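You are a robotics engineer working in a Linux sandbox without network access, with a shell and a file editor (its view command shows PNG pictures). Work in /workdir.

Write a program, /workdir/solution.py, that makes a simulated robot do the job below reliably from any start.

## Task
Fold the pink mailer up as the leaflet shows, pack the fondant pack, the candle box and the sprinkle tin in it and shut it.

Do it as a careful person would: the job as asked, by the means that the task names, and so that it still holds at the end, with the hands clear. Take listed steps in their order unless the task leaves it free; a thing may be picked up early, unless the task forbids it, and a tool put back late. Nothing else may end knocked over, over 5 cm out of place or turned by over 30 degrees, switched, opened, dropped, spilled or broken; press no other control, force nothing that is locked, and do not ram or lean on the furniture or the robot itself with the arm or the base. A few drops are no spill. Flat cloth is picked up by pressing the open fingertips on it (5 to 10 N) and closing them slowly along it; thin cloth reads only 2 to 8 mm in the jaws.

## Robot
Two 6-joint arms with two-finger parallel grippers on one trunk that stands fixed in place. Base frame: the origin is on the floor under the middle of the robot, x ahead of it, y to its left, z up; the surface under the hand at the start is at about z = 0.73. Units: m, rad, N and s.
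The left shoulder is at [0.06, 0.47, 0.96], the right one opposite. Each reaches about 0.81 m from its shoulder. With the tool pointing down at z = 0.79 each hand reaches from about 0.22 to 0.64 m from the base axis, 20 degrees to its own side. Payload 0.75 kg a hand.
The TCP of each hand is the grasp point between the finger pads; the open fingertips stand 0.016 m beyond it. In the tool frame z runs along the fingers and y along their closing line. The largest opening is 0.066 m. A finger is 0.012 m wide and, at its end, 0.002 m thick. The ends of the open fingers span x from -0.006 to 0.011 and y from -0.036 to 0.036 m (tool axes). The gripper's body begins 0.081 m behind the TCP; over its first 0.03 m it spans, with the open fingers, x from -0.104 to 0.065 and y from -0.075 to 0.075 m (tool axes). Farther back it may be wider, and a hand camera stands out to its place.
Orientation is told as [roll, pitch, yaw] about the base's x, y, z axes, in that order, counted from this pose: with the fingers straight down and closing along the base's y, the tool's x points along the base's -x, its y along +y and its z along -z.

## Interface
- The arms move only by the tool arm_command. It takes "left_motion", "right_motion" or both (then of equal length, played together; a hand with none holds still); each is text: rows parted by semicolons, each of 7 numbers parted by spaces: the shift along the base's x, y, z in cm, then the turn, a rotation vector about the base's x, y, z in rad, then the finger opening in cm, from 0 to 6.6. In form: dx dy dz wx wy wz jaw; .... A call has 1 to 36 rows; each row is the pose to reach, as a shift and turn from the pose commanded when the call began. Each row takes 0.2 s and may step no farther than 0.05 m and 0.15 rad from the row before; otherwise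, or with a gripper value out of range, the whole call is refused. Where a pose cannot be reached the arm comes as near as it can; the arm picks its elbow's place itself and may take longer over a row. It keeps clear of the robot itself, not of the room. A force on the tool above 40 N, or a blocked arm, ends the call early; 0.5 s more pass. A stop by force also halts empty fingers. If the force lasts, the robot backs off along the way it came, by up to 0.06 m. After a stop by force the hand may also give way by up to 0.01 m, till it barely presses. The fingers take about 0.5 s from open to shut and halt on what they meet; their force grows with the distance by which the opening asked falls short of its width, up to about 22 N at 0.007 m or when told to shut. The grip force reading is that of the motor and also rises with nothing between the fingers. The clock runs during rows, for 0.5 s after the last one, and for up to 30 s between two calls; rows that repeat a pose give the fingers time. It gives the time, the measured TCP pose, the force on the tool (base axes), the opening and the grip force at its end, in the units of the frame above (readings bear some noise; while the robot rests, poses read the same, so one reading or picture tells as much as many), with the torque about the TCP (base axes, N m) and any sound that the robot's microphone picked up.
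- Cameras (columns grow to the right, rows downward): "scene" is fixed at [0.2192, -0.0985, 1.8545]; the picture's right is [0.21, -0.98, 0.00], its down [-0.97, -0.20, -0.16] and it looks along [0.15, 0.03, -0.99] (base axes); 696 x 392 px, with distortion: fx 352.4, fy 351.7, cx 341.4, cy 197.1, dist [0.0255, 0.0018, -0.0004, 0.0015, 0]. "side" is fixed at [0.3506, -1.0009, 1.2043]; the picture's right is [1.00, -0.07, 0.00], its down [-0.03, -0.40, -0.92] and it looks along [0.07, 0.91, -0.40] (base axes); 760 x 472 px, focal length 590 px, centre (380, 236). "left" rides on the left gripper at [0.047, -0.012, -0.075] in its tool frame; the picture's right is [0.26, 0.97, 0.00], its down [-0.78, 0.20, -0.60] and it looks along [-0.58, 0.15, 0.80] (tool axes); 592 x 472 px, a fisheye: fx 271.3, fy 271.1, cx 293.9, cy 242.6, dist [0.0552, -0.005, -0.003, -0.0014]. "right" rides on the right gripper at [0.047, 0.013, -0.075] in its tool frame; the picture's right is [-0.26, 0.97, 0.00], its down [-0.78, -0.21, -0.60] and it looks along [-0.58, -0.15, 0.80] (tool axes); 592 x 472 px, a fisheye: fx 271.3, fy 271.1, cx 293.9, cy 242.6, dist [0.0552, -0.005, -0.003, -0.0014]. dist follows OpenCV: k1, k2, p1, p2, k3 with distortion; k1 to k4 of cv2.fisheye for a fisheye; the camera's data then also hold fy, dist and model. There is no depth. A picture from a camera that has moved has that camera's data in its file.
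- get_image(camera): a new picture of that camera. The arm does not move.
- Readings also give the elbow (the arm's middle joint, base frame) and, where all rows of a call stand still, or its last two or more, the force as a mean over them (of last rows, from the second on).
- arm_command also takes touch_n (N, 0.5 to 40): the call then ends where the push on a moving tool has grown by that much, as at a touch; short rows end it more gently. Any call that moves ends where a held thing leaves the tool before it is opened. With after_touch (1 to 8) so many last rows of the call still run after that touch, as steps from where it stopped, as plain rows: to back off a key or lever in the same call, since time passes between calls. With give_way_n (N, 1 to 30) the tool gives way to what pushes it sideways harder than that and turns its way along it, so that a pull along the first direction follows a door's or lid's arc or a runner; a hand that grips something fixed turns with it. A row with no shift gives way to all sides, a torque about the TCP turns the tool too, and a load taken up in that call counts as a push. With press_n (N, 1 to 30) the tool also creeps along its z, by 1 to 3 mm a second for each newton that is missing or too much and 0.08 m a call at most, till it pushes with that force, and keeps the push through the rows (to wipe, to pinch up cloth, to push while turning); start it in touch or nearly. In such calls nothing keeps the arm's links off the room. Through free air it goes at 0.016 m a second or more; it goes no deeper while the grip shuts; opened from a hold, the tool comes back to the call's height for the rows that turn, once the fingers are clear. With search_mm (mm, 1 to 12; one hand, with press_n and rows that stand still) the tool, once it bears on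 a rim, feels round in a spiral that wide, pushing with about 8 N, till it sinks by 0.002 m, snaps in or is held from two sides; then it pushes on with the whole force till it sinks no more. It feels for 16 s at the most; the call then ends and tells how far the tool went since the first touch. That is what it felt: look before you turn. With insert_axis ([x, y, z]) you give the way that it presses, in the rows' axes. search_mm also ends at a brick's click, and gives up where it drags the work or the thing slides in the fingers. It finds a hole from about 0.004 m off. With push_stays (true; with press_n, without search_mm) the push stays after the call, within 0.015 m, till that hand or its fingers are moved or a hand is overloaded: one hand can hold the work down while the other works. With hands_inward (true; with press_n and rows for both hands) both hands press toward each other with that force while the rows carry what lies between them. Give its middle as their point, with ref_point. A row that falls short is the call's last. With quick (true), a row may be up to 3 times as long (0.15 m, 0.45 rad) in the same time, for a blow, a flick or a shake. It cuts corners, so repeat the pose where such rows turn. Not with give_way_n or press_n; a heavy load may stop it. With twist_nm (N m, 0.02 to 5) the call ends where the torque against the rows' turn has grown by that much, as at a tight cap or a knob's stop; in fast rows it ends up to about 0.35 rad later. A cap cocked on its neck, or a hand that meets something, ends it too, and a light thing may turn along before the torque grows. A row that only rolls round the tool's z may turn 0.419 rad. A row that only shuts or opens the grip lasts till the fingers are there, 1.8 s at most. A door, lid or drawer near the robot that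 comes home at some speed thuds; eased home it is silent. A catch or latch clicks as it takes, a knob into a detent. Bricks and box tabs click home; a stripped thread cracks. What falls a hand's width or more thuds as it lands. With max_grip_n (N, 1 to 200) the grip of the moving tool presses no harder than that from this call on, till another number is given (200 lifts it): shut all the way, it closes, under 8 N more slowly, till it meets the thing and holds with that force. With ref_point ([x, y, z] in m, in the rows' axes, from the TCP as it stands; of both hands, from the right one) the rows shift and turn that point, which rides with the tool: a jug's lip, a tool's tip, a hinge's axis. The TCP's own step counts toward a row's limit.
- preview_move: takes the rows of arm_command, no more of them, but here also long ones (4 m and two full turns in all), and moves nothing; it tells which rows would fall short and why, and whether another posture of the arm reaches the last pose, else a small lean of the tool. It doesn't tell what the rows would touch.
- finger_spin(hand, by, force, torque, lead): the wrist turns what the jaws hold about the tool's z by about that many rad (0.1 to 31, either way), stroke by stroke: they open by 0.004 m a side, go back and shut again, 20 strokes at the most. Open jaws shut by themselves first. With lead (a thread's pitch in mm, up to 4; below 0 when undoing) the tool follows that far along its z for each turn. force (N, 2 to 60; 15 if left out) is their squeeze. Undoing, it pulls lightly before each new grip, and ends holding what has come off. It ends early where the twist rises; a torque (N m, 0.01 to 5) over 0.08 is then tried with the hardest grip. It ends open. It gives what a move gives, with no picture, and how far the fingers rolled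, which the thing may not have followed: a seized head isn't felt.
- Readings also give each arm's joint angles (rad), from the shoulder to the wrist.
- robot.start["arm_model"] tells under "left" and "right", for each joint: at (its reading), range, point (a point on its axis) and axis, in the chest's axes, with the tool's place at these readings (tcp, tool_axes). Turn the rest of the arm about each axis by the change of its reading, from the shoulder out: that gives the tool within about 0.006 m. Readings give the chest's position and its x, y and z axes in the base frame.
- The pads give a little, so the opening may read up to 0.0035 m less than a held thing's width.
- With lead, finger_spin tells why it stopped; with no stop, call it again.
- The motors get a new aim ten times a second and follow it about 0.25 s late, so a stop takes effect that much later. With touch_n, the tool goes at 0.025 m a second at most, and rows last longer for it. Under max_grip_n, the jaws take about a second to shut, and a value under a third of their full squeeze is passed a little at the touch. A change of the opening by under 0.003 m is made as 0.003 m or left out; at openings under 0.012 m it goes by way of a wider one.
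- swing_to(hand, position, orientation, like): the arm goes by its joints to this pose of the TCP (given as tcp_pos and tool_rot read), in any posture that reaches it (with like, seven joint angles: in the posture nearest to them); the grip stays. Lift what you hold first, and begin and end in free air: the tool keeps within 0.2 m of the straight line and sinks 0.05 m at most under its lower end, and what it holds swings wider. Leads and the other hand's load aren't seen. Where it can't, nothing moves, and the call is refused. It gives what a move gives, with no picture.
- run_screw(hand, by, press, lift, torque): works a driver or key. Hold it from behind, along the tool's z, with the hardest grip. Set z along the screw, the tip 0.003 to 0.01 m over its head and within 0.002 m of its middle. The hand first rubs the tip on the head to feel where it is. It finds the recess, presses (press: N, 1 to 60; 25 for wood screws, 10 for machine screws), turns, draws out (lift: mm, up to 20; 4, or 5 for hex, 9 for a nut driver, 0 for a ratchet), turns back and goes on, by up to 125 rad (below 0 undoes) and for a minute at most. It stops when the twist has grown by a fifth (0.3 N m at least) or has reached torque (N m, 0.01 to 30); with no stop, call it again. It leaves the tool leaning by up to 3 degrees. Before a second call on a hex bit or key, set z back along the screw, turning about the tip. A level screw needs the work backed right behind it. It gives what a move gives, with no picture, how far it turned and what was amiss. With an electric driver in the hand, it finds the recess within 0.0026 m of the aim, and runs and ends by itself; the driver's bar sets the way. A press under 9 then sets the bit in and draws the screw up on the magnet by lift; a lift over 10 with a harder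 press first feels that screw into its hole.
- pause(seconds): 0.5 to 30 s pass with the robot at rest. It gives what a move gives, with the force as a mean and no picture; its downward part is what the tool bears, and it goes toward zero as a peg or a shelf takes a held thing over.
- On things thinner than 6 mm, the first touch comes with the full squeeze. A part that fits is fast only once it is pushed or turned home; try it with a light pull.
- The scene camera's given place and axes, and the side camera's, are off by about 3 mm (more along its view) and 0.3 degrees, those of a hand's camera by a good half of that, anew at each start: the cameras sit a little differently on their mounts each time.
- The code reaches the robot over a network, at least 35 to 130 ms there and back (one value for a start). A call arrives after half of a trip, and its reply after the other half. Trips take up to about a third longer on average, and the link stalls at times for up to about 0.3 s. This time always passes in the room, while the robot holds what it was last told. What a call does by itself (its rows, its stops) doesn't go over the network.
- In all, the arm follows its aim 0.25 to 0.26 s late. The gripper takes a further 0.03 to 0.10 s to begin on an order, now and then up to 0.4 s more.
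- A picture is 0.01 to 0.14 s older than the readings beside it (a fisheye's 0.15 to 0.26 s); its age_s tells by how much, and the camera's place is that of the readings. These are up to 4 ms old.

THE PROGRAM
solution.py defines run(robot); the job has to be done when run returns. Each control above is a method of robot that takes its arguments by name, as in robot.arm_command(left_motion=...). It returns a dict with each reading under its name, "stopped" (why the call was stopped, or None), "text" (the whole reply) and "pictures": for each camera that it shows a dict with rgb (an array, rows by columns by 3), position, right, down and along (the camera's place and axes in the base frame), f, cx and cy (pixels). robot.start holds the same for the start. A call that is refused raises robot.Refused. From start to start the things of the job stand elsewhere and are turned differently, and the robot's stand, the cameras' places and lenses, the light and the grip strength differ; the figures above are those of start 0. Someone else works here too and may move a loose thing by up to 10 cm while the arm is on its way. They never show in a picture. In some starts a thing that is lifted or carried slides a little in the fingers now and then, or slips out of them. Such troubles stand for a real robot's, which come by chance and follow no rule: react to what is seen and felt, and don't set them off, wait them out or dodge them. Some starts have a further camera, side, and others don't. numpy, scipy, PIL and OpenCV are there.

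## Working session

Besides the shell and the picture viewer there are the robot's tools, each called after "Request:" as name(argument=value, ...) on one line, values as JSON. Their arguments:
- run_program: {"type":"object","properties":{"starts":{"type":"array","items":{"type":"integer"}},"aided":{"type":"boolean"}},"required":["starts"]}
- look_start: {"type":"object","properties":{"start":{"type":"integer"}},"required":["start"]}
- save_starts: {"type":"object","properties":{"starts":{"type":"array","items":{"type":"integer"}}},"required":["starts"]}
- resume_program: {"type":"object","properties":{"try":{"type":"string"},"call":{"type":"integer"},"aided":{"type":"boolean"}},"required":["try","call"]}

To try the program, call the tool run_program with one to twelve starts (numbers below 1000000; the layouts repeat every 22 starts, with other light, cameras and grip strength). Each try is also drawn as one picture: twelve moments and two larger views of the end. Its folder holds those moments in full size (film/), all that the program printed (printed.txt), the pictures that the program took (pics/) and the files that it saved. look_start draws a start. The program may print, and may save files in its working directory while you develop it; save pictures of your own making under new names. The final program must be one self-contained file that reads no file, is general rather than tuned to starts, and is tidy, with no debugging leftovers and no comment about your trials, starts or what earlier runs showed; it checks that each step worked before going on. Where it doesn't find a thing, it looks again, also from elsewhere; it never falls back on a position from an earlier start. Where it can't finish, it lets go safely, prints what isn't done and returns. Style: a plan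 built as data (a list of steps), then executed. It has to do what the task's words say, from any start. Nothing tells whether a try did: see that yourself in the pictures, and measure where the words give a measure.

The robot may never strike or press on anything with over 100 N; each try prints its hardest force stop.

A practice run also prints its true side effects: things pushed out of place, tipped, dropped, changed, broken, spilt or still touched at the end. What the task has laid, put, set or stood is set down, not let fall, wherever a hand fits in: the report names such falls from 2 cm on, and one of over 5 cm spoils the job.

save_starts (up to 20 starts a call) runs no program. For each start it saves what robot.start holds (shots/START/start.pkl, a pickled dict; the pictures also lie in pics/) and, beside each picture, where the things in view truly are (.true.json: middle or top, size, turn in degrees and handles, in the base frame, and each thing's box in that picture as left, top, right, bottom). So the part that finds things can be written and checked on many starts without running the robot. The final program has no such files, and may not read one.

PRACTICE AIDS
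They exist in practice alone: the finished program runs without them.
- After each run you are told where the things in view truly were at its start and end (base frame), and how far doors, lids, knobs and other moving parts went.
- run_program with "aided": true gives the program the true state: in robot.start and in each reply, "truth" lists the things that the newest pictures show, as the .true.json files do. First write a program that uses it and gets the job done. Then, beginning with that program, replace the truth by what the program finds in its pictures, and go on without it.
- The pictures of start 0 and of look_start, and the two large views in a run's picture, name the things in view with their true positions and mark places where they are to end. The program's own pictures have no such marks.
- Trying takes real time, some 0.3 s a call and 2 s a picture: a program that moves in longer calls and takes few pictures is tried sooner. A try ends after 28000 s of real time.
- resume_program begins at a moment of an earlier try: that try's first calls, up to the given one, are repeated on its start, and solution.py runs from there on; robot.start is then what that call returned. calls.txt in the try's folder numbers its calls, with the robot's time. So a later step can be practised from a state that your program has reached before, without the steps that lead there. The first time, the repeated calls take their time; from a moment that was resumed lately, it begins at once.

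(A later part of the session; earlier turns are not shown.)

```bash
cd /workdir; cat src/p5.py src/dev.py
```

```text
# ---------------------------------------------------------------- the plan

Hold = namedtuple('Hold', 'hand take release arguments', defaults=(Job.let_go, ()))
Step = namedtuple('Step', 'name stand hold work arguments result', defaults=((), None))
Bent = namedtuple('Bent', 'creases least')      # a step's result: these creases are bent by at least so much, together

FOR_BACK_WALL = Hold('left', Job.hold_flap, arguments=(-0.042, 0.125, 41, 5, 5))
FOR_FRONT_WALL = Hold('left', Job.hold_flap, arguments=(-0.005, 0.14, 41, 15, -6))
ON_OUTER_WALL = Hold('left', Job.hold_flap, arguments=(-0.005, 0.14, 41))
ON_INNER_WALL = Hold('left', Job.hold_flap, arguments=(-0.01, 0.2, 35))
BY_BACK_WALL = Hold('left', Job.hold_back_wall, Job.let_go_of_back_wall)
ON_FINISHED_WALL = Hold('left', Job.hold_ridge, arguments=('right', -0.012, 56, OPEN, 22))
ON_LEFT_RIDGE, ON_RIGHT_RIDGE = (Hold(hand, Job.hold_ridge, arguments=(hand, -0.008, 66, OPEN, 22)) for hand in HANDS)
FOR_LID = Hold('left', Job.hold_ridge, arguments=('left', -0.022, 66, 0.044, 14))

# For each stage, the places of the mailer (x, y, yaw in degrees) where both arms can work, the best first, given its
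# present yaw. The blank turns easily only while it is flat, so it keeps its yaw till its front wall stands.
FLAT_YAWS = (-12, 4)
SWIVELLED = vec(0.34, -0.29, -2 * DEG)
ROWS = np.arange(-0.27, -0.331, -0.005)
STANDS = {
    'back wall': lambda yaw: [(0.35 - 0.0017 * yaw - dx, y, yaw) for y in ROWS for dx in (0, 0.015, 0.03)],
    'front wall': lambda yaw: [(0.4 + 0.001 * yaw - dx, y, yaw) for y in ROWS for dx in (0, 0.008)],
    'right ears': lambda _: [(0.4 - 0.002 * more, y, 10 + more) for y in ROWS for more in (0, 6, 12)],
    'right wall': lambda _: [(0.4, y, 35) for y in ROWS[:6]],
    'left side': lambda _: [(0.36, y, 193) for y in (-0.21, -0.22)],
    'packing': lambda _: [(x, y, 280) for x, y in ((0.335, -0.11), (0.33, -0.122), (0.325, -0.135), (0.315, -0.145))] + [
        (0.36, -0.31, 350), (0.36, -0.36, 350)],
    'lid': lambda _: [(0.335, y, 353) for y in (-0.175, -0.185)]}

PLAN = [
    Step('find the mailer and the goods', None, None, Job.survey),
    Step('lift the back wall', 'back wall', FOR_BACK_WALL, Job.lift_back_wall, (), Bent(['back'], 17)),
    Step('fold the back wall up', 'back wall', ON_INNER_WALL, Job.crease_back_wall, (), Bent(['back'], 66)),
    Step('lift the front wall', 'front wall', FOR_FRONT_WALL, Job.lift_front_wall, (), Bent(['front'], 30)),
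    Step('fold the front wall up', 'front wall', ON_INNER_WALL, Job.crease_front_wall, (), Bent(['front'], 75)),
    Step('fold the right back ear in', 'right ears', ON_OUTER_WALL, Job.crease_ear, ('right', 'back'), Bent(['right back ear'], 80)),
    Step('fold the right front ear in', 'right ears', ON_OUTER_WALL, Job.crease_ear, ('right', 'front'), Bent(['right front ear'], 80)),
    Step('lift the right edge', 'right wall', ON_OUTER_WALL, Job.lift_inner_wall, ('right',), Bent(wall_creases('right'), 8)),
    Step('raise the right wall', 'right wall', ON_OUTER_WALL, Job.raise_outer_wall, ('right',), Bent(['right outer'], 33)),
    Step('bend its top', 'right wall', BY_BACK_WALL, Job.crease_wall_top, ('right',), Bent(['right top', 'right inner'], 52)),
    Step('roll the right wall over', 'right wall', BY_BACK_WALL, Job.roll_wall_over, ('right',)),
    Step('fold the left back ear in', 'left side', ON_FINISHED_WALL, Job.crease_ear, ('left', 'back'), Bent(['left back ear'], 80)),
    Step('fold the left front ear in', 'left side', ON_FINISHED_WALL, Job.crease_ear, ('left', 'front'), Bent(['left front ear'], 80)),
    Step('lift the left edge', 'left side', ON_FINISHED_WALL, Job.lift_inner_wall, ('left',), Bent(wall_creases('left'), 8)),
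    Step('raise the left wall', 'left side', ON_FINISHED_WALL, Job.raise_outer_wall, ('left',), Bent(['left outer'], 33)),
    Step('bend its top', 'left side', ON_FINISHED_WALL, Job.crease_wall_top, ('left',), Bent(['left top', 'left inner'], 52)),
    Step('roll the left wall over', 'left side', ON_FINISHED_WALL, Job.roll_wall_over, ('left',)),
    Step('pack the fondant pack', 'packing', None, Job.pack, ('fondant pack',)),
    Step('pack the candle box', 'packing', None, Job.pack, ('candle box',)),
    Step('pack the sprinkle tin', 'packing', None, Job.pack, ('sprinkle tin',)),
    Step('fold the tuck flap', 'lid', ON_RIGHT_RIDGE, Job.crease_tuck, ('left',), Bent(['tuck'], 62)),
    Step('fold the left wing', 'lid', ON_RIGHT_RIDGE, Job.crease_wing, ('left',), Bent(['left wing'], 84)),
    Step('fold the right wing', 'lid', ON_LEFT_RIDGE, Job.crease_wing, ('right',), Bent(['right wing'], 84)),
    Step('shut the lid', 'lid', FOR_LID, Job.shut_lid, (), Bent(['lid'], 86)),
    Step('see that it stays shut', 'lid', None, Job.inspect, (), Bent(['lid'], 86))]


class Foreman:
    """Carries the plan out: brings the mailer to each step's stand, has it held, and repeats what did not work."""
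    TRIES = 7
    REACH = 0.697                               # of the left hand's fingertips on the table, from its shoulder
    NEAREST = 0.295                             # their least x, for the hand to clear the plate between the arms

    def __init__(self, job):
        self.job, self.stand = job, None

    def gap_to_board(self, place):
        job = self.job
        rots, shifts, _ = BLANK.place(job.tracker.moved_to(place))
        points = np.einsum('nij,nj->ni', rots[BLANK.owner], BLANK.points) + shifts[BLANK.owner]
        board = block(vec(*job.board[:2], TABLE), (*BOARD[:2], 0.03), job.board[2])
        return (points @ board[:, :3].T - board[:, 3]).max(1).min()

    def overreach(self, step, place):
        """How far a step's good, or its hold on a flap, lies outside easy reach, with the mailer at a place."""
        job = self.job
        if step.work is Job.pack:
            return max(0, 0.01 - max(job.rig.ease(choice, place) for choice in job.grips(*step.arguments, place)))
        if not step.hold or step.hold.take is not Job.hold_flap:
            return 0
        tip = job.placed(pose(vec(*step.hold.arguments[:2], 0), W, U), place).tip
        return max(0, np.linalg.norm((tip - job.rig.arms['left'].chain.points[1])[:2]) - self.REACH, self.NEAREST - tip[0])

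    def best_place(self, step):
        """The first of the stand's places that is well clear of the board, or else the clearest."""
        places = (vec(x, y, yaw * DEG) for x, y, yaw in STANDS[step.stand](self.job.place[2] / DEG))
        return max(places, key=lambda place: min(self.gap_to_board(place), 0.025) - 10 * self.overreach(step, place))

    def release(self):
        job = self.job
        if job.holding:
            job.holding.release(job, job.holding.hand)
            job.holding = None

    def bring_to_stand(self, step, within):
        job = self.job
        for tried in range(7):
            yaw, flat = job.place[2] / DEG, job.tracker.angle('back') < 5
            if flat and not FLAT_YAWS[0] < yaw < FLAT_YAWS[1]:
                self.release()
                job.swivel(SWIVELLED)
                continue
            if not self.stand or self.stand[0] != step.stand or step.work is Job.pack and not tried:
                self.stand = step.stand, self.best_place(step)
            place, by_wall = self.stand[1], job.tracker.angle('front') > 55 and step.stand != 'front wall'
            slack = vec(within, within, 5 * DEG if by_wall else np.inf) * (2 if job.holding or tried > 2 else 1)
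            in_reach = job.holding or tried > 2 or self.overreach(step, job.place) < self.overreach(step, place) + 0.004
            if np.all(abs(job.place - place) < slack) and in_reach or job.tracker.angle('tuck') > 40:
                return
            self.release()
            job.park('left')
            job.carry(place) if by_wall else job.drag(*place[:2])
        raise Failed('the mailer cannot be brought to where the arms can work on it')

    def do(self, step, afresh=False):
        job = self.job
        if step.stand:
            self.bring_to_stand(step, 0.008 if afresh else 0.012)
        if step.hold != job.holding:
            self.release()
            if step.hold:
                job.park(other(step.hold.hand))
                step.hold.take(job, step.hold.hand, *step.hold.arguments)
                job.holding = step.hold
        step.work(job, *step.arguments)
        require(not step.result or self.shortfall(step) <= 0, 'the card is not bent far enough', Missed)

    def shortfall(self, step):
        return step.result.least - self.job.angles(step.result.creases).sum()

    def carry_out(self, plan):
        """Gives the steps that are left undone. After trouble, it first repeats a step at that stand whose result is lost."""
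        waiting, tries, afresh = list(range(len(plan))), [0] * len(plan), False
        while waiting and tries[waiting[0]] < self.TRIES:
            step = plan[waiting[0]]
            tries[waiting[0]] += 1
            try:
                if afresh:
                    self.job.recover()
                if not (afresh and step.result and self.shortfall(step) < -4):
                    self.do(step, afresh)
                waiting, afresh = waiting[1:], False
            except Failed as trouble:
                print('%s: %s' % (step.name, trouble))
                afresh = not isinstance(trouble, Missed) or tries[waiting[0]] % 3 == 0
                waiting = [k for k, earlier in enumerate(plan[:waiting[0]])
                           if earlier.stand == step.stand and earlier.result and self.shortfall(earlier) > 0] + waiting
        return [plan[k] for k in waiting]


def run(robot):
    job = Job(robot)
    undone = Foreman(job).carry_out(PLAN)
    job.withdraw()
    print('Not done: ' + ', '.join(step.name for step in undone) if undone else 'The mailer is packed and shut.')


# ---------------------------------------------------------------- dev harness
import pickle, os, traceback
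np.set_printoptions(precision=1, suppress=True, linewidth=200)
LOG = open('log.txt', 'w')
def log(*a): print(*a, file=LOG, flush=True)
TRUE = {'front': 'front wall', 'back': 'back wall', 'lid': 'lid', 'tuck': 'tuck flap'}
for _s in HANDS: TRUE.update({_s + ' front ear': _s + ' front ear', _s + ' back ear': _s + ' back ear', _s + ' wing': _s + ' lid wing', _s + ' outer': _s + ' outer wall', _s + ' top': _s + ' wall top', _s + ' inner': _s + ' inner wall'})
def short(n): return ''.join(w[0] for w in n.split()) if ' ' in n else n
SEEN = set()
HOLDS = [None] + [s.hold for s in PLAN]
class DevRig(Rig):
    n = 0; verbose = False; time = 0
    def call(s, control, **a):
        r = Rig.call(s, control, **a); s.n += 1; s.time = r.get('time_s') or s.time
        if control == 'get_image':
            for t in r.get('truth', []): s.T[t['name'].replace('pink mailer ', '')] = t; s.fresh.add(t['name'].replace('pink mailer ', ''))
        elif 'left_ft_force' in r:
            s.trace.append(dict(n=s.n, control=control, time=s.time, x=s.tracker.x.copy(), **{h: dict(q=a.q, aim=a.aim, push=a.push, force=a.force, gap=a.gap, grip=a.squeeze) for h, a in s.arms.items()}))
            f = max(np.linalg.norm(r[h + '_ft_force']) for h in HANDS)
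            if f > 37 and f > getattr(s, 'top', 0) + 2: log('   FORCE', s.n, [np.array(r[h + '_ft_force']).round() for h in HANDS]); s.top = f
        for l in r.get('text', '').split('\n'):
            k = l.split(':')[0].strip()
            if l.strip() and not k.startswith(('left_', 'right_', 'left joints', 'right joints', 'time_s', 'chest', 'truth', 'stops so far')) and l[:25] not in SEEN and control != 'get_image':
                if not l.startswith(('ok', 'done', 'moved')): log('   TEXT', s.n, l[:160])
                if not any(w in l.lower() for w in ('click', 'thud', 'sound', 'heard', 'stop')): SEEN.add(l[:25])
        return r
    def view(s, camera):
        v = Rig.view(s, camera); arm = s.arms.get(camera)
        s.saved.append(dict(n=s.n, camera=camera, picture={**v.picture, 'rgb': cv2.imencode('.png', v.rgb)[1]}, arm=arm and dict(q=arm.q, tcp=arm.tcp, rot=arm.rot, gap=arm.gap), x=s.tracker.x.copy(), cov=s.tracker.cov.copy(), T={k: t for k, t in s.T.items() if k in s.fresh}))
        return v
class Dev(Job):
    watch = ()
    def __init__(s, robot, state=None):
        if isinstance(state, (list, tuple)):
            def when(p): return [float(l.split()[1]) for l in open('/workdir/runs/' + p.split('/')[0] + '/calls.txt') if l.split()[0] == p.split('/s')[1][:-4]][0]
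            state = min(state, key=lambda p: abs(when(p) - robot.start['time_s'])); log('from', state)
        s.source = state
        if state:
            S = pickle.load(open('/workdir/runs/' + state, 'rb')); robot.start['arm_model'] = S['model']; robot.start.setdefault('chest position', S['chest'])
            for k, v in S['read'].items(): robot.start.setdefault(k, v)
        Job.__init__(s, robot); r = s.rig; r.__class__ = DevRig; r.T = {}; r.fresh = set(); r.saved = []; r.trace = []; s.start = robot.start; s.boss = DevForeman(s); s.said = {}
        if state:
            s.tracker.x[:], s.tracker.cov = S['x'], S['cov']; r.n = S['n']; r.T = S['T']; s.__dict__.update(S['job']); s.holding = HOLDS[S.get('holding', 0)]; s.boss.stand = S.get('stand'); s.note_obstacles(); s.said = {}
            for h in HANDS: r.arms[h].__dict__.update(S['arms'][h]); r.arms[h].order = Pose(*r.arms[h].order)
    def mark(s, name):
        r = s.rig
        pickle.dump(dict(model=s.start['arm_model'], chest=s.start['chest position'], read={k: v for k, v in s.start.items() if k.startswith(('left_', 'right_'))}, x=s.tracker.x, cov=s.tracker.cov, n=r.n, T=r.T,
                         job={k: v for k, v in s.__dict__.items() if k not in ('rig', 'tracker', 'start', 'boss', 'holding', 'source')}, holding=HOLDS.index(s.holding), stand=s.boss.stand,
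                         arms={h: {k: tuple(v) if k == 'order' else v for k, v in a.__dict__.items() if k not in ('tracker', 'chain')} for h, a in r.arms.items()}), open('s%d.pkl' % r.n, 'wb'))
        log('== s%d t=%.0f' % (r.n, r.time), name); r.top = 0
    def truth(s, pics=('side',), tag=''):
        r = s.rig; r.fresh = set()
        if not r.T: return
        for c in pics:
            try: r.call('get_image', camera=c)
            except Failed: r.call('get_image', camera='scene')
        out = []; m = r.T.get('pink mailer')
        def say(k, v, tol, text):
            if k in r.fresh and np.abs(np.subtract(v, s.said.get(k, 0))).max() > tol: out.append(text); s.said[k] = v
        if m: say('pink mailer', [*m['centre'][:2], m['yaw'] / 500, m['tilt'] / 100], .003, '(%.3f %.3f %d%s)' % (*m['centre'][:2], m['yaw'] + 90, ' tilt %d' % m['tilt'] if m['tilt'] else ''))
        for n, t in TRUE.items():
            if t in r.T: say(t, r.T[t]['now'], 3.5, '%s=%.0f' % (short(n), r.T[t]['now']))
        for n in (*GOODS, 'goods board'):
            if n in r.T and m:
                c = np.array(r.T[n]['centre']); l = turn(W, -(m['yaw'] + 90) * DEG) @ (c - (*m['centre'][:2], TABLE)); inside = abs(l[0]) < .06 and abs(l[1]) < .095
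                s.said.setdefault(n, c)
                say(n, c, .003, '%s %s%s yaw %d tilt %d' % (n[:4], 'IN' * int(inside), ((l if inside else c) * 1000).round(), r.T[n].get('yaw', 0) - (m['yaw'] + 90) * inside, r.T[n].get('tilt', 0)))
        if out: log('   TRUE' + tag, ' '.join(out))
    def compare(s, what, fit=None):
        r = s.rig; m = r.T.get('pink mailer'); x = s.tracker.x; e = ''
        if m and 'pink mailer' in r.fresh:
            d = np.r_[(x[:2] - m['centre'][:2]) * 1000, (x[3] / DEG - m['yaw'] + 90) % 360 - 180]
            e = (str(d) if abs(d).max() > 11 or abs(d[2]) > 4 else '') + ' ' + ' '.join('%s %.0f/%.0f' % (short(n), s.tracker.angle(n), r.T[t]['now']) for n, t in TRUE.items() if t in r.fresh and (abs(s.tracker.angle(n) - r.T[t]['now']) > (11 if n.endswith('ear') else 6) and not (n.split()[-1] in ('top', 'inner', 'ear') and r.T[n.split()[0] + ' wall top']['now'] > 70) or n in s.watch))
        if e.strip() or fit and (fit.hits < 1.5 * fit.misses or fit.hits < 20): log('   %s@%d' % (what, r.n), '%d/%d' % fit if fit else '', e)
    def look(s, *cameras):
        s.rig.fresh = set(); fit = Job.look(s, *cameras); s.compare('look ' + '+'.join(c[0] for c in cameras), fit); return fit
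    def measure(s, panels, *a):
        s.rig.fresh = set(); got = Job.measure(s, panels, *a); w = s.watch; s.watch = (*w, *panels); s.compare('measure'); s.watch = w
        if not s.rig.T: log('   measure', *('%s %.0f' % (short(p), s.tracker.angle(p)) for p in panels))
        return got
    def find_mailer(s, *a):
        s.rig.fresh = set(); Job.find_mailer(s, *a); s.compare('find')
    def sight(s, view, name):
        p = Job.sight(s, view, name); t = s.rig.T.get(name)
        if s.board is not None: log('   sight', name[:4], view.camera[0], None if p is None else (np.r_[(p[:2] - t['centre'][:2]) * 1000, (p[2] / DEG - t.get('yaw', 0) + 90) % 180 - 90] if t else (p * (1000, 1000, 1 / DEG)).round()))
        return p
    split = 0
    def go(s, hand, *poses, **o):
        if s.split and len(poses) > s.split:
            for k in range(0, len(poses), s.split): Job.go(s, hand, *poses[k:k + s.split], **o); s.show(hand); s.truth(('side', 'scene', hand), '@part')
            return
        Job.go(s, hand, *poses, **o)
        if s.rig.verbose and (np.any(poses[-1].push) or o.get('pace', 1) < .015): s.show(hand)
    def show(s, hand):
        w, g = s.local(s.rig.where(hand)), s.local(s.rig.goal(hand)); a = s.rig.arms[hand]
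        log('   ', hand[0], (w.tip * 1000).round(0), 'err', (w.tip - g.tip) * 1000, 'F', (turn(W, -s.tracker.x[3]) @ a.force).round(0), 'gap %.1f' % (a.gap * 1000), 'grip', a.squeeze)
    def wait(s, t):
        Job.wait(s, t); s.truth(tag='@wait')
    def probe(s, hand='right'):
        s.truth(tag='@probe')
        if s.rig.verbose: s.show(hand)
    def drag(s, *a): log('   drag', (np.array(a) * 1000).round()); Job.drag(s, *a); s.truth(())
    def swivel(s, a): log('   swivel'); Job.swivel(s, a); s.truth()
    def carry(s, p): log('   carry', (p * (1000, 1000, 1 / DEG)).round()); Job.carry(s, p); s.truth()
class Stop(Exception): pass
class DevForeman(Foreman):
    fails = 0; most = 99
    def do(s, step, *a):
        j = s.job; j.mark('%d %s' % (PLAN.index(step), step.name))
        try: Foreman.do(s, step, *a)
        except (Failed, j.rig.robot.Refused) as e:
            log('   FAILED@%d' % j.rig.n, str(e)[:200], [f.name + ':%d' % f.lineno for f in traceback.extract_tb(e.__traceback__)[2:-1] if f.name not in ('go', 'move', 'call')][-3:]); j.truth(('side', 'scene')); s.fails += 1
            if s.fails > s.most: raise Stop()
            raise
        j.truth()
def run(robot):
    j = Dev(robot, STATE)
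    try: script(j); j.mark('end')
    except Stop: log('STOP')
    except Failed as e: log('FAILED', e, traceback.format_exc().split('\n')[-6:-2:2])
    except Exception: log(traceback.format_exc()[-900:])
    finally: pickle.dump(j.rig.saved, open('views.pkl', 'wb')); pickle.dump(j.rig.trace, open('trace.pkl', 'wb'))
```

```bash
cd /workdir; cat src/p3.py
```

```text
# ---------------------------------------------------------------- moving

Pose = namedtuple('Pose', 'tip rot jaw push')


def pose(point, wrist, eye, jaw=0.0, push=ZERO, finger=None):
    """A hand's pose. With finger, the fingertip on that side is at the point, otherwise the middle of both."""
    rot = tool_axes(wrist, eye)
    if finger is not None:
        point = point - rot[:, 1] * np.sign(rot[:, 1] @ finger) * jaw / 2
    return Pose(point, rot, jaw, push)


def between(a, b, count):
    """So many poses from just after a up to b."""
    rotation = to_rotvec(b.rot @ a.rot.T)
    return [Pose(a.tip + f * (b.tip - a.tip), from_rotvec(f * rotation) @ a.rot, a.jaw + f * (b.jaw - a.jaw),
                 a.push + f * (b.push - a.push)) for f in np.arange(1, count + 1) / count]


def moved(p, by):
    return p._replace(tip=p.tip + by)


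def apart(a, b):
    return np.linalg.norm(b.tip - a.tip), np.linalg.norm(to_rotvec(b.rot @ a.rot.T))


def other(hand):
    return HANDS[1 - HANDS.index(hand)]


def block(middle, half, yaw=0.0):
    """The planes (normal, offset) round an upright box."""
    normals = np.tile(np.vstack([np.eye(3), -np.eye(3)]) @ turn(W, yaw).T, (2, 1))
    return np.c_[normals, normals @ middle + np.tile(half, 4)]


def gaps(blocks, balls):
    """How far each block is from the nearest of the balls (x, y, z, radius)."""
    return ((blocks[..., :3] @ balls[:, :3].T - blocks[..., 3:]).max(1) - balls[:, 3]).min(1)


class Arm:
    """One arm. It is led in true places; its orders make up for the joints' offsets, sag, friction and softness."""
    STIFFNESS = vec(75, 185, 210, 80, 120, 20)

    def __init__(self, name, start, tracker):
        self.name, self.tracker = name, tracker
        self.chain = Chain(start['arm_model'][name], np.array(start['chest position']))
        self.read(start)
        self.jaw, self.slack = self.gap, np.zeros((2, 6))
        self.load = np.zeros((0, 4))            # what it holds, as balls in the tool frame
        self.rest_on_readings()

    def read(self, reply):
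        self.tcp = np.array(reply[self.name + '_tcp_pos'])
        self.rot = Rotation.from_euler('xyz', reply[self.name + '_tool_rot']).as_matrix() @ DOWN
        self.q = self.chain.inverse(self.tcp, self.rot, np.array(reply[self.name + '_joint angles'])[Chain.JOINTS], 1e-3, 2)
        self.gap, self.squeeze = reply[self.name + '_finger_gap'], reply[self.name + '_finger_force']
        self.force = np.array(reply[self.name + '_ft_force'])  # DEV

    def rest_on_readings(self):
        self.order = Pose(self.tcp, self.rot, self.jaw, ZERO)
        self.aim, self.push = self.q.copy(), ZERO
        self.heading = np.zeros(6)

    @property
    def offsets(self):
        return self.tracker.x[self.tracker.offsets[self.name]]

    def pose_at(self, q):
        tcp, rot = self.chain.forward(q + self.offsets)
        return Pose(tcp + rot @ TIP, rot, self.jaw, self.push)

    def next_order(self, goal):
        q = self.chain.inverse(goal.tip - goal.rot @ TIP, goal.rot, self.aim + self.offsets) - self.offsets
        self.heading = np.clip(self.heading + (q - self.aim) / 0.0015, -1, 1)
        self.aim, self.jaw, self.push = q, goal.jaw, goal.push
        points = self.chain.joints(q)[2]
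        reach = np.linalg.norm((points[4] - points[1])[:2])
        friction = (vec(.0055, .003 + .022 * reach, .0065, .002, .002, .002) + self.slack[1]) * self.heading
        sag = vec(0, -.04 * reach, -.008, 0, 0, 0) + self.slack[0]
        load = self.chain.jacobian(q)[2].T @ np.r_[goal.push, np.cross(goal.rot @ TIP, goal.push)] / self.STIFFNESS
        return Pose(*self.chain.forward(q + friction + sag + load), goal.jaw, ZERO)

    def learn(self, gain):
        """Puts what the free arm is off its aim down to sag and friction, half each."""
        miss = gain / 2 * np.clip(self.aim - self.q, -0.012, 0.012) * (abs(self.heading) > 0.9)
        self.slack = np.clip(self.slack + (miss, miss * self.heading), -0.012, 0.012)


class Room:
    """What one arm has to keep clear of. The arms are taken as balls, all else as convex blocks."""
    FINGER = np.array([(.004, .003, .011, .007), (.005, .006, -.002, .01), (.006, .009, -.018, .014), (.005, .012, -.038, .02),
                       (.003, .012, -.062, .027)])
    BODY = np.array([(0, y, -.096, .03) for y in (-.055, -.02, .02, .055)] + [
        (.044, 0, -.082, .034), (-.05, 0, -.105, .033), (-.082, 0, -.105, .033), (0, 0, -.14, .045), (0, 0, -.19, .045)])
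    PLATE = block((0, 0, 0.8), (0.18, 0.6, 0.035))      # that the arms stand on
    FIXED = [PLATE, block((0.5, 0, 0.6), (1, 1.5, TABLE - 0.6)), block((0.9, 0, 0.7), (0.22, 1, 0.3)),
             block((0.06, 0.47, 0.9), (0.08, 0.08, 0.08)), block((0.06, -0.47, 0.9), (0.08, 0.08, 0.08))]

    def __init__(self, rig, hand, jaw, place=None):
        self.arm, self.jaw, mate = rig.arms[hand], jaw, rig.arms[other(hand)]
        self.mate = self.balls(mate, mate.q + mate.offsets, mate.gap)
        rots, shifts, _ = BLANK.place(rig.tracker.moved_to(place))
        normals = BLANK.planes[..., :3] @ rots.transpose(0, 2, 1)
        panels = np.dstack([normals, BLANK.planes[..., 3] + np.einsum('pij,pj->pi', normals, shifts)])
        self.blocks = np.array([*panels, *self.FIXED, *rig.obstacles])

    def balls(self, arm, q, jaw):
        tcp, rot, joints, _ = arm.chain.joints(q)
        finger = self.FINGER + (0, jaw / 2, 0, 0)
        hand = np.vstack([finger, finger * (1, -1, 1, 1), self.BODY, arm.load])
        forearm = np.c_[np.linspace(joints[2], joints[4], 8), [0.04] * 8]
        return np.vstack([np.c_[hand[:, :3] @ rot.T + tcp, hand[:, 3]], forearm])

    def clearances(self, q):
        """From each block, and from the other arm."""
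        balls = self.balls(self.arm, q, self.jaw)
        mate = np.linalg.norm(self.mate[:, None, :3] - balls[:, :3], axis=2) - self.mate[:, 3:]
        return np.r_[gaps(self.blocks, balls), (mate - balls[:, 3]).min() - 0.03]

    def ease(self, p):
        """How far (about in m) a pose is from the arm's limits and, but for the fingers, from the mailer and the plate."""
        chain = self.arm.chain
        q = chain.posture(p.tip - p.rot @ TIP, p.rot)
        if q is None:
            return -1
        joints, blocks = chain.joints(q)[2], self.blocks[:len(BLANK.names) + 1]
        return min(0.6 - np.linalg.norm(joints[4] - joints[1]), 0.2 * np.min(abs(chain.limits.T - q)), 0.1 * abs(q[4]),
                   gaps(blocks, self.balls(self.arm, q, p.jaw)[2 * len(self.FINGER):]).min())

    def route(self, start, goal):
        """A short chain of postures with free ways between them."""
        def free(a, b):
            return all(np.all(self.clearances(q) > need) for q in np.linspace(a, b, 2 + int(abs(b - a).max() / 0.03))[1:-1])

        need = np.minimum(self.clearances(start), self.clearances(goal)).clip(max=0.025) - 0.003
        if free(start, goal):
            return [start, goal]
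        chance = np.random.default_rng(0)
        spread = vec(.5, .5, .5, .3, .4, .3) * chance.random((600, 1))
        stops = start + (goal - start) * chance.random((600, 1)) + spread * chance.standard_normal((600, 6))
        low, high = self.arm.chain.limits.T
        stops = [q for q in stops if np.all((q > low + 0.1) & (q < high - 0.1)) and q[4] > 0.3]
        stops = [q for q in stops if self.clearances(q).min() > 0.03]
        stops.sort(key=lambda q: np.linalg.norm(q - start) + np.linalg.norm(q - goal))
        firsts, lasts = [], []
        for q in stops:
            from_start, to_goal = free(start, q), free(q, goal)
            if from_start and to_goal:
                return [start, q, goal]
            for a, b in [(q, b) for b in lasts[:8] if from_start] + [(a, q) for a in firsts[:8] if to_goal]:
                if free(a, b):
                    return [start, a, b, goal]
            firsts, lasts = firsts + [q] * from_start, lasts + [q] * to_goal
        raise Failed('no free way for the arm')


class Rig:
    """The robot, with the tracker that keeps its hands and the blank in one frame."""

    def __init__(self, robot):
        self.robot, self.tracker, self.obstacles, self.clicks = robot, Tracker(), [], 0
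        self.arms = {hand: Arm(hand, robot.start, self.tracker) for hand in HANDS}

    def call(self, control, **arguments):
        try:
            reply = getattr(self.robot, control)(**arguments)
        except self.robot.Refused as refusal:
            raise Failed('%s was refused: %s' % (control, refusal)) from None
        if 'left_tcp_pos' in reply:
            for arm in self.arms.values():
                arm.read(reply)
        self.clicks += sum(line.count('click') for line in reply.get('text', '').splitlines() if line.startswith('heard'))
        return reply

    def view(self, camera):
        return View(camera, self.call('get_image', camera=camera)['pictures'][camera], self.arms.get(camera))

    def where(self, hand):
        return self.arms[hand].pose_at(self.arms[hand].q)

    def goal(self, hand):
        return self.arms[hand].pose_at(self.arms[hand].aim)

    def move(self, hand, goals, pace=0.04, stay=0, free=False, **options):
        """Goes through the poses, by pace metres a row. A move through free air also trims the arm's bias."""
        arm, last, orders = self.arms[hand], self.goal(hand), []
        order = arm.order
        for goal in goals:
            shift, angle = apart(last, goal)
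            rows = max(shift / pace, angle / 0.13, np.linalg.norm(goal.push - last.push) / 3, 0.5)
            for step in between(last, goal, math.ceil(rows)):
                previous, order = order, arm.next_order(step)
                shift, angle = apart(previous, order)
                orders += between(previous, order, math.ceil(max(shift / 0.049, angle / 0.148, 0.5)))
            last = goal
        orders += [order] * stay
        while orders:
            rows = []
            while orders and len(rows) < 36 and apart(arm.order, orders[0])[1] < 2.6:
                order = orders.pop(0)
                rows.append(np.r_[100 * (order.tip - arm.order.tip), to_rotvec(order.rot @ arm.order.rot.T),
                                  np.clip(100 * order.jaw, 0, 6.6)])
            motion = ';'.join(' '.join('%.4f' % value for value in row) for row in rows)
            reply = self.call('arm_command', **{hand + '_motion': motion}, **options)
            arm.order = order
            if reply['stopped'] or 'out of reach' in reply['text']:
                arm.rest_on_readings()
                why = reply['stopped'] or 'out of reach'
                kind = Slipped if 'left the tool' in why else Overloaded if 'force' in why else Failed
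                raise kind('the %s arm stopped short (%s)' % (hand, why))
        if free:
            arm.learn(0.5)
        self.tracker.arm_moved(hand)

    def trim(self, hand, tolerance=0.0015):
        """Takes out what the tip, standing free, is still off its goal."""
        arm, goal = self.arms[hand], self.goal(hand)
        for _ in range(4):
            if apart(self.where(hand), goal)[0] > tolerance:
                arm.learn(0.5)
                arm.aim = arm.q.copy()
                self.move(hand, [goal], stay=1)

    def travel(self, hand, goal):
        """Goes through free air to a pose, round whatever is in the way."""
        arm = self.arms[hand]
        q = arm.chain.posture(goal.tip - goal.rot @ TIP, goal.rot)
        if q is None:
            raise Failed('the %s arm cannot reach %s' % (hand, goal.tip.round(2)))
        stops = Room(self, hand, max(arm.jaw, goal.jaw)).route(arm.aim + arm.offsets, q)
        path = []
        for a, b in zip(stops, stops[1:]):
            leg = [arm.pose_at(q - arm.offsets)._replace(jaw=goal.jaw, push=ZERO) for q in np.linspace(a, b, 2 + int(abs(b - a).max() / 0.11))]
            if a[4] * b[4] < 0:                 # the wrist passes through straight, which only a swing does smoothly
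                self.move(hand, path)
                arm.aim, path, leg = b - arm.offsets, [], leg[-1:] * 2
                self.swing(hand, arm.next_order(leg[0]._replace(jaw=arm.jaw)), arm.aim)
            path += leg[1:]
        self.move(hand, path, stay=2, free=True)

    def swing(self, hand, order, like):
        self.call('swing_to', hand=hand, position=list(order.tip), like=list(np.insert(like, 2, 0)),
                  orientation=list(Rotation.from_matrix(order.rot @ DOWN).as_euler('xyz')))
        self.arms[hand].order = order

    def ease(self, choice, place=None):
        """How easy a choice of a hand and its poses is, up to 0.02, with the mailer where it is or at a place."""
        hand, *poses = choice
        room = Room(self, hand, OPEN, place)
        return min(0.02, *map(room.ease, poses))

    def anchor(self, hand, lift=0.01):
        """Makes the arm's commanded pose a known one."""
        arm = self.arms[hand]
        order = Pose(arm.tcp + lift * W, arm.rot, arm.jaw, ZERO)
        self.swing(hand, order, arm.q)
        arm.rest_on_readings()
        arm.order = order
```

```bash
cd /workdir; cat sm.py; echo ----; cat pk.py | head -40; echo ---; cat tr.py; echo; sed -n '/== .* 20 /,$p' runs/059_start114/log.txt | head -120
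```

```text
"""compact summary of runs: sm.py PREFIX [first step [last]]"""
import sys,glob,re
lo=int(sys.argv[2]) if len(sys.argv)>2 else 0; hi=int(sys.argv[3]) if len(sys.argv)>3 else 99
for d in sorted(glob.glob('/workdir/runs/%s*'%sys.argv[1])):
    print('#',d.split('/')[-1]); k=0; out=[]
    for l in open(d+'/log.txt'):
        if 'stops so far' in l: continue
        l=re.sub(r'\(the readings are.*?one\)?','',l)
        m=re.match(r'== s(\d+) t=(\d+) (\d+)?',l)
        if m:
            k=int(m[3]) if m[3] else k
            if lo<=k<=hi: out.append('\n%s s%s:'%(m[3] or 'end',m[1]))
        elif lo<=k<=hi: out.append(re.sub(r'\s+',' ',l).replace('TRUE@wait','W').replace('TRUE@probe','P').replace('TRUE','T').replace('measure','m').replace('array','').replace('.,',',').replace('. ',' ').replace('0.','.').strip()+';')
    print(' '.join(out).strip())
----
"""pk.py RUN cols scale name[:x0,y0,x1,y1] ...  montage of a run's pictures (name = CALL number; "pk.py RUN lo hi" lists)"""
import sys,glob,cv2,numpy as np,os
d=sorted(glob.glob('/workdir/runs/%s*'%sys.argv[1]))[0]; cols=int(sys.argv[2]); sc=float(sys.argv[3]); ims=[]; crop=None
calls=[int(l.split()[0]) for l in open(d+'/calls.txt') if 'get_image' in l]; files=[f for f in sorted(glob.glob(d+'/pics/*.png'),key=lambda f:int(os.path.basename(f).split('_')[0])) if not os.path.basename(f).startswith('000')]
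F=dict(zip(calls[-len(files):],files))
if len(sys.argv)==4: print(' '.join('%d%s'%(n,os.path.basename(f).split('_')[1][:2]) for n,f in F.items() if cols<=n<=sc)); sys.exit()
for a in sys.argv[4:]:
    n,*c=a.split(':'); crop=[int(k) for k in c[0].split(',')] if c and c[0] else (None if c else crop)
    f=F[int(n)]; i=cv2.imread(f)
    if f.endswith(('left.png','right.png')): i=cv2.rotate(i,cv2.ROTATE_180)
    if crop: i=i[crop[1]:crop[3],crop[0]:crop[2]]
    i=cv2.resize((255*(i/255.)**0.75).astype(np.uint8),None,fx=sc,fy=sc,interpolation=cv2.INTER_AREA if sc<1 else cv2.INTER_CUBIC)
    cv2.putText(i,n,(3,14),0,0.5,(0,255,255),1); ims.append(i)
H=max(i.shape[0] for i in ims); Wd=max(i.shape[1] for i in ims); ims=[cv2.copyMakeBorder(i,0,H-i.shape[0],0,Wd-i.shape[1],0) for i in ims]
while len(ims)%cols: ims.append(ims[0]*0)
cv2.imwrite('/workdir/v/a.png',np.vstack([np.hstack(ims[k:k+cols]) for k in range(0,len(ims),cols)]))
---
"""tr.py RUN step hand : tip of a hand in the (tracked) mailer frame for the calls of a step (first try); optional call range"""
import sys,re,glob,pickle
from off import *
exec(open('/workdir/src/p3.py').read())
def rows(d,step,hand,rng=None):
    T=pickle.load(open(d+'/trace.pkl','rb')); model=pickle.load(open(sorted(glob.glob(d+'/s*.pkl'))[0],'rb'))['model']; ch=Chain(model[hand],vec(0,0,.96)); t=Tracker()
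    marks=[(int(a),int(b) if b else 99) for a,b in re.findall(r'== s(\d+) t=\d+ (\d+)?',open(d+'/log.txt').read())]+[(9999,99)]
    k=[i for i,m in enumerate(marks) if m[1]==step]
    if not k: return
    lo,hi=rng or (marks[k[0]][0],marks[k[0]+1][0])
    for r in T:
        if lo<r['n']<=hi:
            x=r['x']; R=turn(W,-x[3]); o=[]
            for q in (r[hand]['q'],r[hand]['aim']):
                p,rot=ch.forward(q+x[t.offsets[hand]]); o.append(R@(p+rot@TIP-vec(x[0],x[1],TABLE))*1000)
            yield r['n'],o[0],o[0]-o[1],R@r[hand]['push'],R@r[hand]['force'],r[hand]['gap']*1000
if __name__=='__main__':
    for d in sorted(glob.glob('/workdir/runs/%s'%sys.argv[1])):
        print('#',d[-12:]); last=None
        for n,p,e,push,f,gap in rows(d,int(sys.argv[2]),sys.argv[3],tuple(map(int,sys.argv[4:6]))):
            if last is None or abs(p-last).max()>.8: print(' ',n,p.round(),'err',e,'push',push.round(),'F',f.round(),'gap %.0f'%gap); last=p

== s466 t=988 20 fold the tuck flap
   carry [ 335. -175.  353.]
   TRUE (0.330 -0.176 -7) cand IN[10. 30. 11.] yaw 0 tilt 0 fond IN[ 15. -33.  11.] yaw 0 tilt 0 spri IN[20. -3. 28.] yaw 34 tilt 0
   TRUE@wait tuck=137 lw=-17
   measure@502   tuck 79/79
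   TRUE lw=-6
== s503 t=1063 21 fold the left wing
   TRUE@wait (0.329 -0.176 -7 tilt 1) lw=53
   FAILED@516 the mailer is not where it was ['measure:1857', 'measure:1019', 'doubt_state:994']
   TRUE (0.302 -0.162 8) lw=29 cand IN[10. 30. 12.] yaw 1 tilt 0 fond IN[ 16. -34.  11.] yaw 0 tilt 0 spri IN[21. -3. 28.] yaw 35 tilt 0
== s536 t=1183 21 fold the left wing
   TEXT 550 left hand out of reach, approached as far as the arm can: row 18 (row 18: joint 4 at its end (1 is at the shoulder); short by 0.004 m and 0.035 rad)
   FAILED@550 the left arm stopped short (out of reach) ['crease_wing:1563']
   TRUE lw=112 cand IN[ 9. 29. 11.] yaw 1 tilt 0 fond IN[ 16. -35.  11.] yaw 0 tilt 0 spri IN[21. -5. 28.] yaw 35 tilt 0
   find@563   lw 30/59
== s570 t=1275 21 fold the left wing
   FAILED@597 the left arm stopped short (out of reach) ['crease_wing:1563']
   TRUE lw=105 cand IN[ 9. 29. 12.] yaw 0 tilt 0 fond IN[ 16. -35.  11.] yaw 0 tilt 0 spri IN[19. -6. 28.] yaw 35 tilt 0
== s618 t=1382 21 fold the left wing
   FAILED@633 the left arm stopped short (out of reach) ['crease_wing:1563']
   TRUE lw=109
== s654 t=1473 21 fold the left wing
   FAILED@663 the left arm stopped short (out of reach) ['crease_wing:1563']
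   TRUE (0.302 -0.159 8)
== s684 t=1556 21 fold the left wing
   FAILED@693 the left arm stopped short (out of reach) ['crease_wing:1563']
   TRUE cand IN[10. 29. 11.] yaw 1 tilt 0
== s714 t=1640 21 fold the left wing
   FAILED@729 the left arm stopped short (out of reach) ['crease_wing:1563']
   TRUE cand IN[10. 29. 12.] yaw 1 tilt 0
undone ['fold the left wing', 'fold the right wing', 'shut the lid', 'see that it stays shut']
   TRUE lw=63
== s742 t=1690 end
```

```bash
cd /workdir; cat src/p1.py
```

```text
"""Folds the pink mailer up, packs the three goods in it and shuts it.

Places on the mailer are given in its own frame: u towards the lid, v to its left, w up from the table.
"""
import math
from collections import Counter, namedtuple
from contextlib import suppress
from functools import cached_property, partial

import cv2
import numpy as np
from scipy.ndimage import map_coordinates
from scipy.spatial.transform import Rotation

DEG = math.pi / 180
TABLE = 0.730
HALF = 0.0014                                   # half the card's thickness
OPEN = 0.066
TIP = np.array([0.004, 0, 0.016])               # midway between the fingertips, in the tool frame
DOWN = np.diag([-1.0, 1, -1])
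U, V, W = np.eye(3)
ZERO = np.zeros(3)
HANDS = ('left', 'right')

Good = namedtuple('Good', 'length width hues saturation lean')      # lean: of the hand that carries it
GOODS = {'candle box': Good(0.085, 0.045, (195, 235), 0.25, 25), 'fondant pack': Good(0.075, 0.046, (68, 125), 0.22, 26),
         'sprinkle tin': Good(0.05, 0.05, (39, 58), 0.46, 32)}
GOODS_HEIGHT = 0.017
BOARD = np.array([0.065, 0.14, 0.008])          # half the width and length, and the height, of the board under the goods


class Failed(Exception):
    """A step could not be brought about."""


class Missed(Failed):
    """A step's motions went as planned and left the hand free, but the card is not as it should be."""


class Slipped(Failed):
    """A motion ended because what was between the fingers left them."""


class Overloaded(Failed):
    """A motion ended because the force on the hand passed the robot's limit."""


# ---------------------------------------------------------------- geometry

def vec(*values):
    return np.array(values, float)


def unit(v):
    return np.asarray(v, float) / np.linalg.norm(v)


def cos_sin(degrees):
    return math.cos(degrees * DEG), math.sin(degrees * DEG)


def turn(axis, angle):
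    """The rotation about a unit axis."""
    k = np.array([[0, -axis[2], axis[1]], [axis[2], 0, -axis[0]], [-axis[1], axis[0], 0]])
    return np.eye(3) + math.sin(angle) * k + (1 - math.cos(angle)) * k @ k


def from_rotvec(v):
    return Rotation.from_rotvec(v).as_matrix()


def to_rotvec(rot):
    return Rotation.from_matrix(rot).as_rotvec()


def nearest_rotation(columns):
    a, _, b = np.linalg.svd(np.array(columns, float).T)
    return a @ b


def lean(towards, degrees):
    """The direction that leans from the vertical towards a level one."""
    c, s = cos_sin(degrees)
    return c * W + s * unit(towards)


def tool_axes(wrist, eye):
    """The tool's orientation with the wrist, and the camera, to these sides of the fingertips."""
    z = -unit(wrist)
    x = unit(eye - z * (eye @ z))
    return np.c_[x, np.cross(z, x), z]


# ---------------------------------------------------------------- the blank

def blank_panels():
    """Name: (parent, a point of the crease, its axis, outline), as the blank lies flat."""
    def box(u0, u1, v0, v1):
        return [(u0, v0), (u1, v0), (u1, v1), (u0, v1)]

    def corner(v, first):
        return [(0.292 + 0.022 * c, v + 0.022 * s) for c, s in (cos_sin(first + 30 * k) for k in range(4))]

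    ear = np.array([(.0625, .09), (.0625, .141), (.066, .145), (.114, .145), (.128, .12), (.1305, .09)])
    wing = np.array([(.135, .082), (.139, .102), (.148, .117), (.162, .131), (.183, .146), (.218, .146), (.24, .082)])
    inner = np.array([(-.0565, .173), (.0565, .173), (.054, .2445), (-.054, .2445)])
    tuck = [(.2467, -.078)] + corner(-.056, -90) + corner(.056, 0) + [(.2467, .078)]
    panels = {'base': (None, ZERO, V, box(-.059, .059, -.093, .093)),
              'front': ('base', -.059 * U, V, box(-.132, -.059, -.09, .09)),
              'back': ('base', .059 * U, -V, box(.059, .132, -.09, .09)),
              'lid': ('back', .132 * U, -V, box(.132, .2467, -.082, .082)),
              'tuck': ('lid', .2467 * U, -V, tuck)}
    for side, s in (('left', 1), ('right', -1)):
        panels.update({
            side + ' front ear': ('front', s * .09 * V, s * U, ear * (-1, s)),
            side + ' back ear': ('back', s * .09 * V, s * U, ear * (1, s)),
            side + ' wing': ('lid', s * .082 * V, s * U, wing * (1, s)),
            side + ' outer': ('base', s * .093 * V, s * U, box(-.0598, .0598, s * .093, s * .1663)),
            side + ' top': (side + ' outer', s * .1663 * V, s * U, box(-.0565, .0565, s * .1663, s * .173)),
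            side + ' inner': (side + ' top', s * .173 * V, s * U, inner * (1, s))})
    return panels


class Blank:
    """The blank as jointed slabs. Its state is x, y, z, yaw, pitch, roll and the angle of each crease."""

    def __init__(self):
        self.panels = blank_panels()
        self.names = list(self.panels)
        self.index = {name: 5 + k for k, name in enumerate(self.names) if k}
        self.size = 5 + len(self.names)
        self.moved_by = np.zeros((len(self.names), self.size))
        self.planes = np.tile([0, 0, 1, HALF], (len(self.names), 12, 1))
        self.planes[:, 1, 2] = -1
        self.plane_is_cut = np.zeros((len(self.names), 12), bool)
        samples = []
        for k, (name, (parent, _, _, outline)) in enumerate(self.panels.items()):
            self.moved_by[k, :6] = 1
            if parent:
                self.moved_by[k] = self.moved_by[self.names.index(parent)]
                self.moved_by[k, 5 + k] = 1
            creases = [(p, axis) for n, (owner, p, axis, _) in self.panels.items() if owner and name in (n, owner)]
            corners = np.c_[np.array(outline), np.zeros(len(outline))]
            for e, (a, b) in enumerate(zip(corners, np.roll(corners, -1, 0))):
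                out = np.cross(unit(b - a), W)
                out *= np.sign(out @ (a - corners.mean(0)))
                cut = all(np.linalg.norm(np.cross((a + b) / 2 - p, axis)) > 1e-4 for p, axis in creases)
                self.planes[k, 2 + e] = *out, out @ a
                self.plane_is_cut[k, 2 + e] = cut
                count = max(1, int(np.linalg.norm(b - a) / 0.004))
                for point in a + (b - a) * (np.arange(count)[:, None] + 0.5) / count:
                    if not (point[0] < -.13 and abs(point[1]) < .012):      # the thumb notch
                        samples.append((k, point, out))
        self.owner, self.points, self.outward = (np.array(column) for column in zip(*samples))

    def place(self, x):
        """Each panel's rotation and shift, and the twist (axis, shift at the origin) of each state variable."""
        rot, origin = np.eye(3), x[:3]
        twists = [np.r_[ZERO, axis] for axis in np.eye(3)]
        for axis, angle in zip((W, V, U), x[3:6]):
            twists.append(np.r_[rot @ axis, np.cross(origin, rot @ axis)])
            rot = rot @ turn(axis, angle)
        rots, shifts = [rot], [origin]
        for name in self.names[1:]:
            parent, point, axis, _ = self.panels[name]
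            rot, shift = rots[self.names.index(parent)], shifts[self.names.index(parent)]
            fold = turn(axis, x[self.index[name]])
            twists.append(np.r_[rot @ axis, np.cross(rot @ point + shift, rot @ axis)])
            rots.append(rot @ fold)
            shifts.append(shift + rot @ (point - fold @ point))
        return np.array(rots), np.array(shifts), np.array(twists)

    def cast(self, rots, shifts, origin, rays):
        """How far each ray goes till it meets the card, and whether it meets a pink face there."""
        depth, pink = np.full(len(rays), np.inf), np.zeros(len(rays), bool)
        for planes, is_cut, rot, shift in zip(self.planes, self.plane_is_cut, rots, shifts):
            slope = rays @ (rot @ planes[:, :3].T) + 1e-12
            reach = (planes[:, 3] - planes[:, :3] @ ((origin - shift) @ rot)) / slope
            entries = np.where(slope < 0, reach, -np.inf)
            entry = entries.max(1)
            hit = (entry > 0) & (entry < np.where(slope > 0, reach, np.inf).min(1)) & (entry < depth)
            depth[hit], pink[hit] = entry[hit], ~is_cut[entries[hit].argmax(1)]
        return depth, pink


BLANK = Blank()


# ---------------------------------------------------------------- the arms

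class Chain:
    """The kinematics of one arm."""
    JOINTS = [0, 1, 3, 4, 5, 6]

    def __init__(self, model, chest):
        self.home, self.points, self.axes, self.limits = (
            np.array(model[key], float)[self.JOINTS] for key in ('at', 'point', 'axis', 'range'))
        self.points += chest
        self.axes /= np.linalg.norm(self.axes, axis=1)[:, None]
        self.tcp, self.rot = np.array(model['tcp']) + chest, nearest_rotation(model['tool_axes'])

    def joints(self, q):
        """The TCP, the tool's axes, and each joint's point and axis."""
        rot, shift, points, axes = np.eye(3), ZERO, [], []
        for point, axis, angle in zip(self.points, self.axes, q - self.home):
            points.append(rot @ point + shift)
            axes.append(rot @ axis)
            step = turn(axis, angle)
            rot, shift = rot @ step, shift + rot @ (point - step @ point)
        return rot @ self.tcp + shift, rot @ self.rot, np.array(points), np.array(axes)

    def forward(self, q):
        return self.joints(q)[:2]

    def jacobian(self, q):
        tcp, rot, points, axes = self.joints(q)
        return tcp, rot, np.vstack([np.cross(axes, tcp - points).T, axes.T])

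    def inverse(self, tcp, rot, q, damping=1e-5, steps=40):
        q = np.array(q, float)
        for _ in range(steps):
            now, rot_now, jac = self.jacobian(q)
            error = np.r_[tcp - now, to_rotvec(rot @ rot_now.T)]
            if np.abs(error).max() < 1e-5:
                break
            step = jac.T @ np.linalg.solve(jac @ jac.T + damping * np.eye(6), error)
            q += step * min(1, 0.4 / np.abs(step).max())
        return q

    def posture(self, tcp, rot):
        """Joint angles for a pose, elbow up and forearm not upside down; None if it is out of reach."""
        wrist = tcp - 0.2 * rot[:, 2] - self.points[1]
        ahead = self.points[4] - self.points[1]
        waist = self.home[0] + math.atan2(wrist[1], wrist[0]) - math.atan2(ahead[1], ahead[0])
        for roll in (0, 2, -2):
            q = self.inverse(tcp, rot, [waist, 0.4, 1.3, 0, 1.3, waist + roll], 1e-4, 80)
            if (math.cos(q[3]) * np.sign(q[4]) < -0.6) != (q[4] < 0):
                q[3:] = q[3] + math.pi, -q[4], q[5] + math.pi
            q = self.inverse(tcp, rot, (q + math.pi) % (2 * math.pi) - math.pi)
            within = np.all(q > self.limits[:, 0]) and np.all(q < self.limits[:, 1])
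            if within and np.linalg.norm(self.forward(q)[0] - tcp) < 1e-3:
                return q
        return None
```

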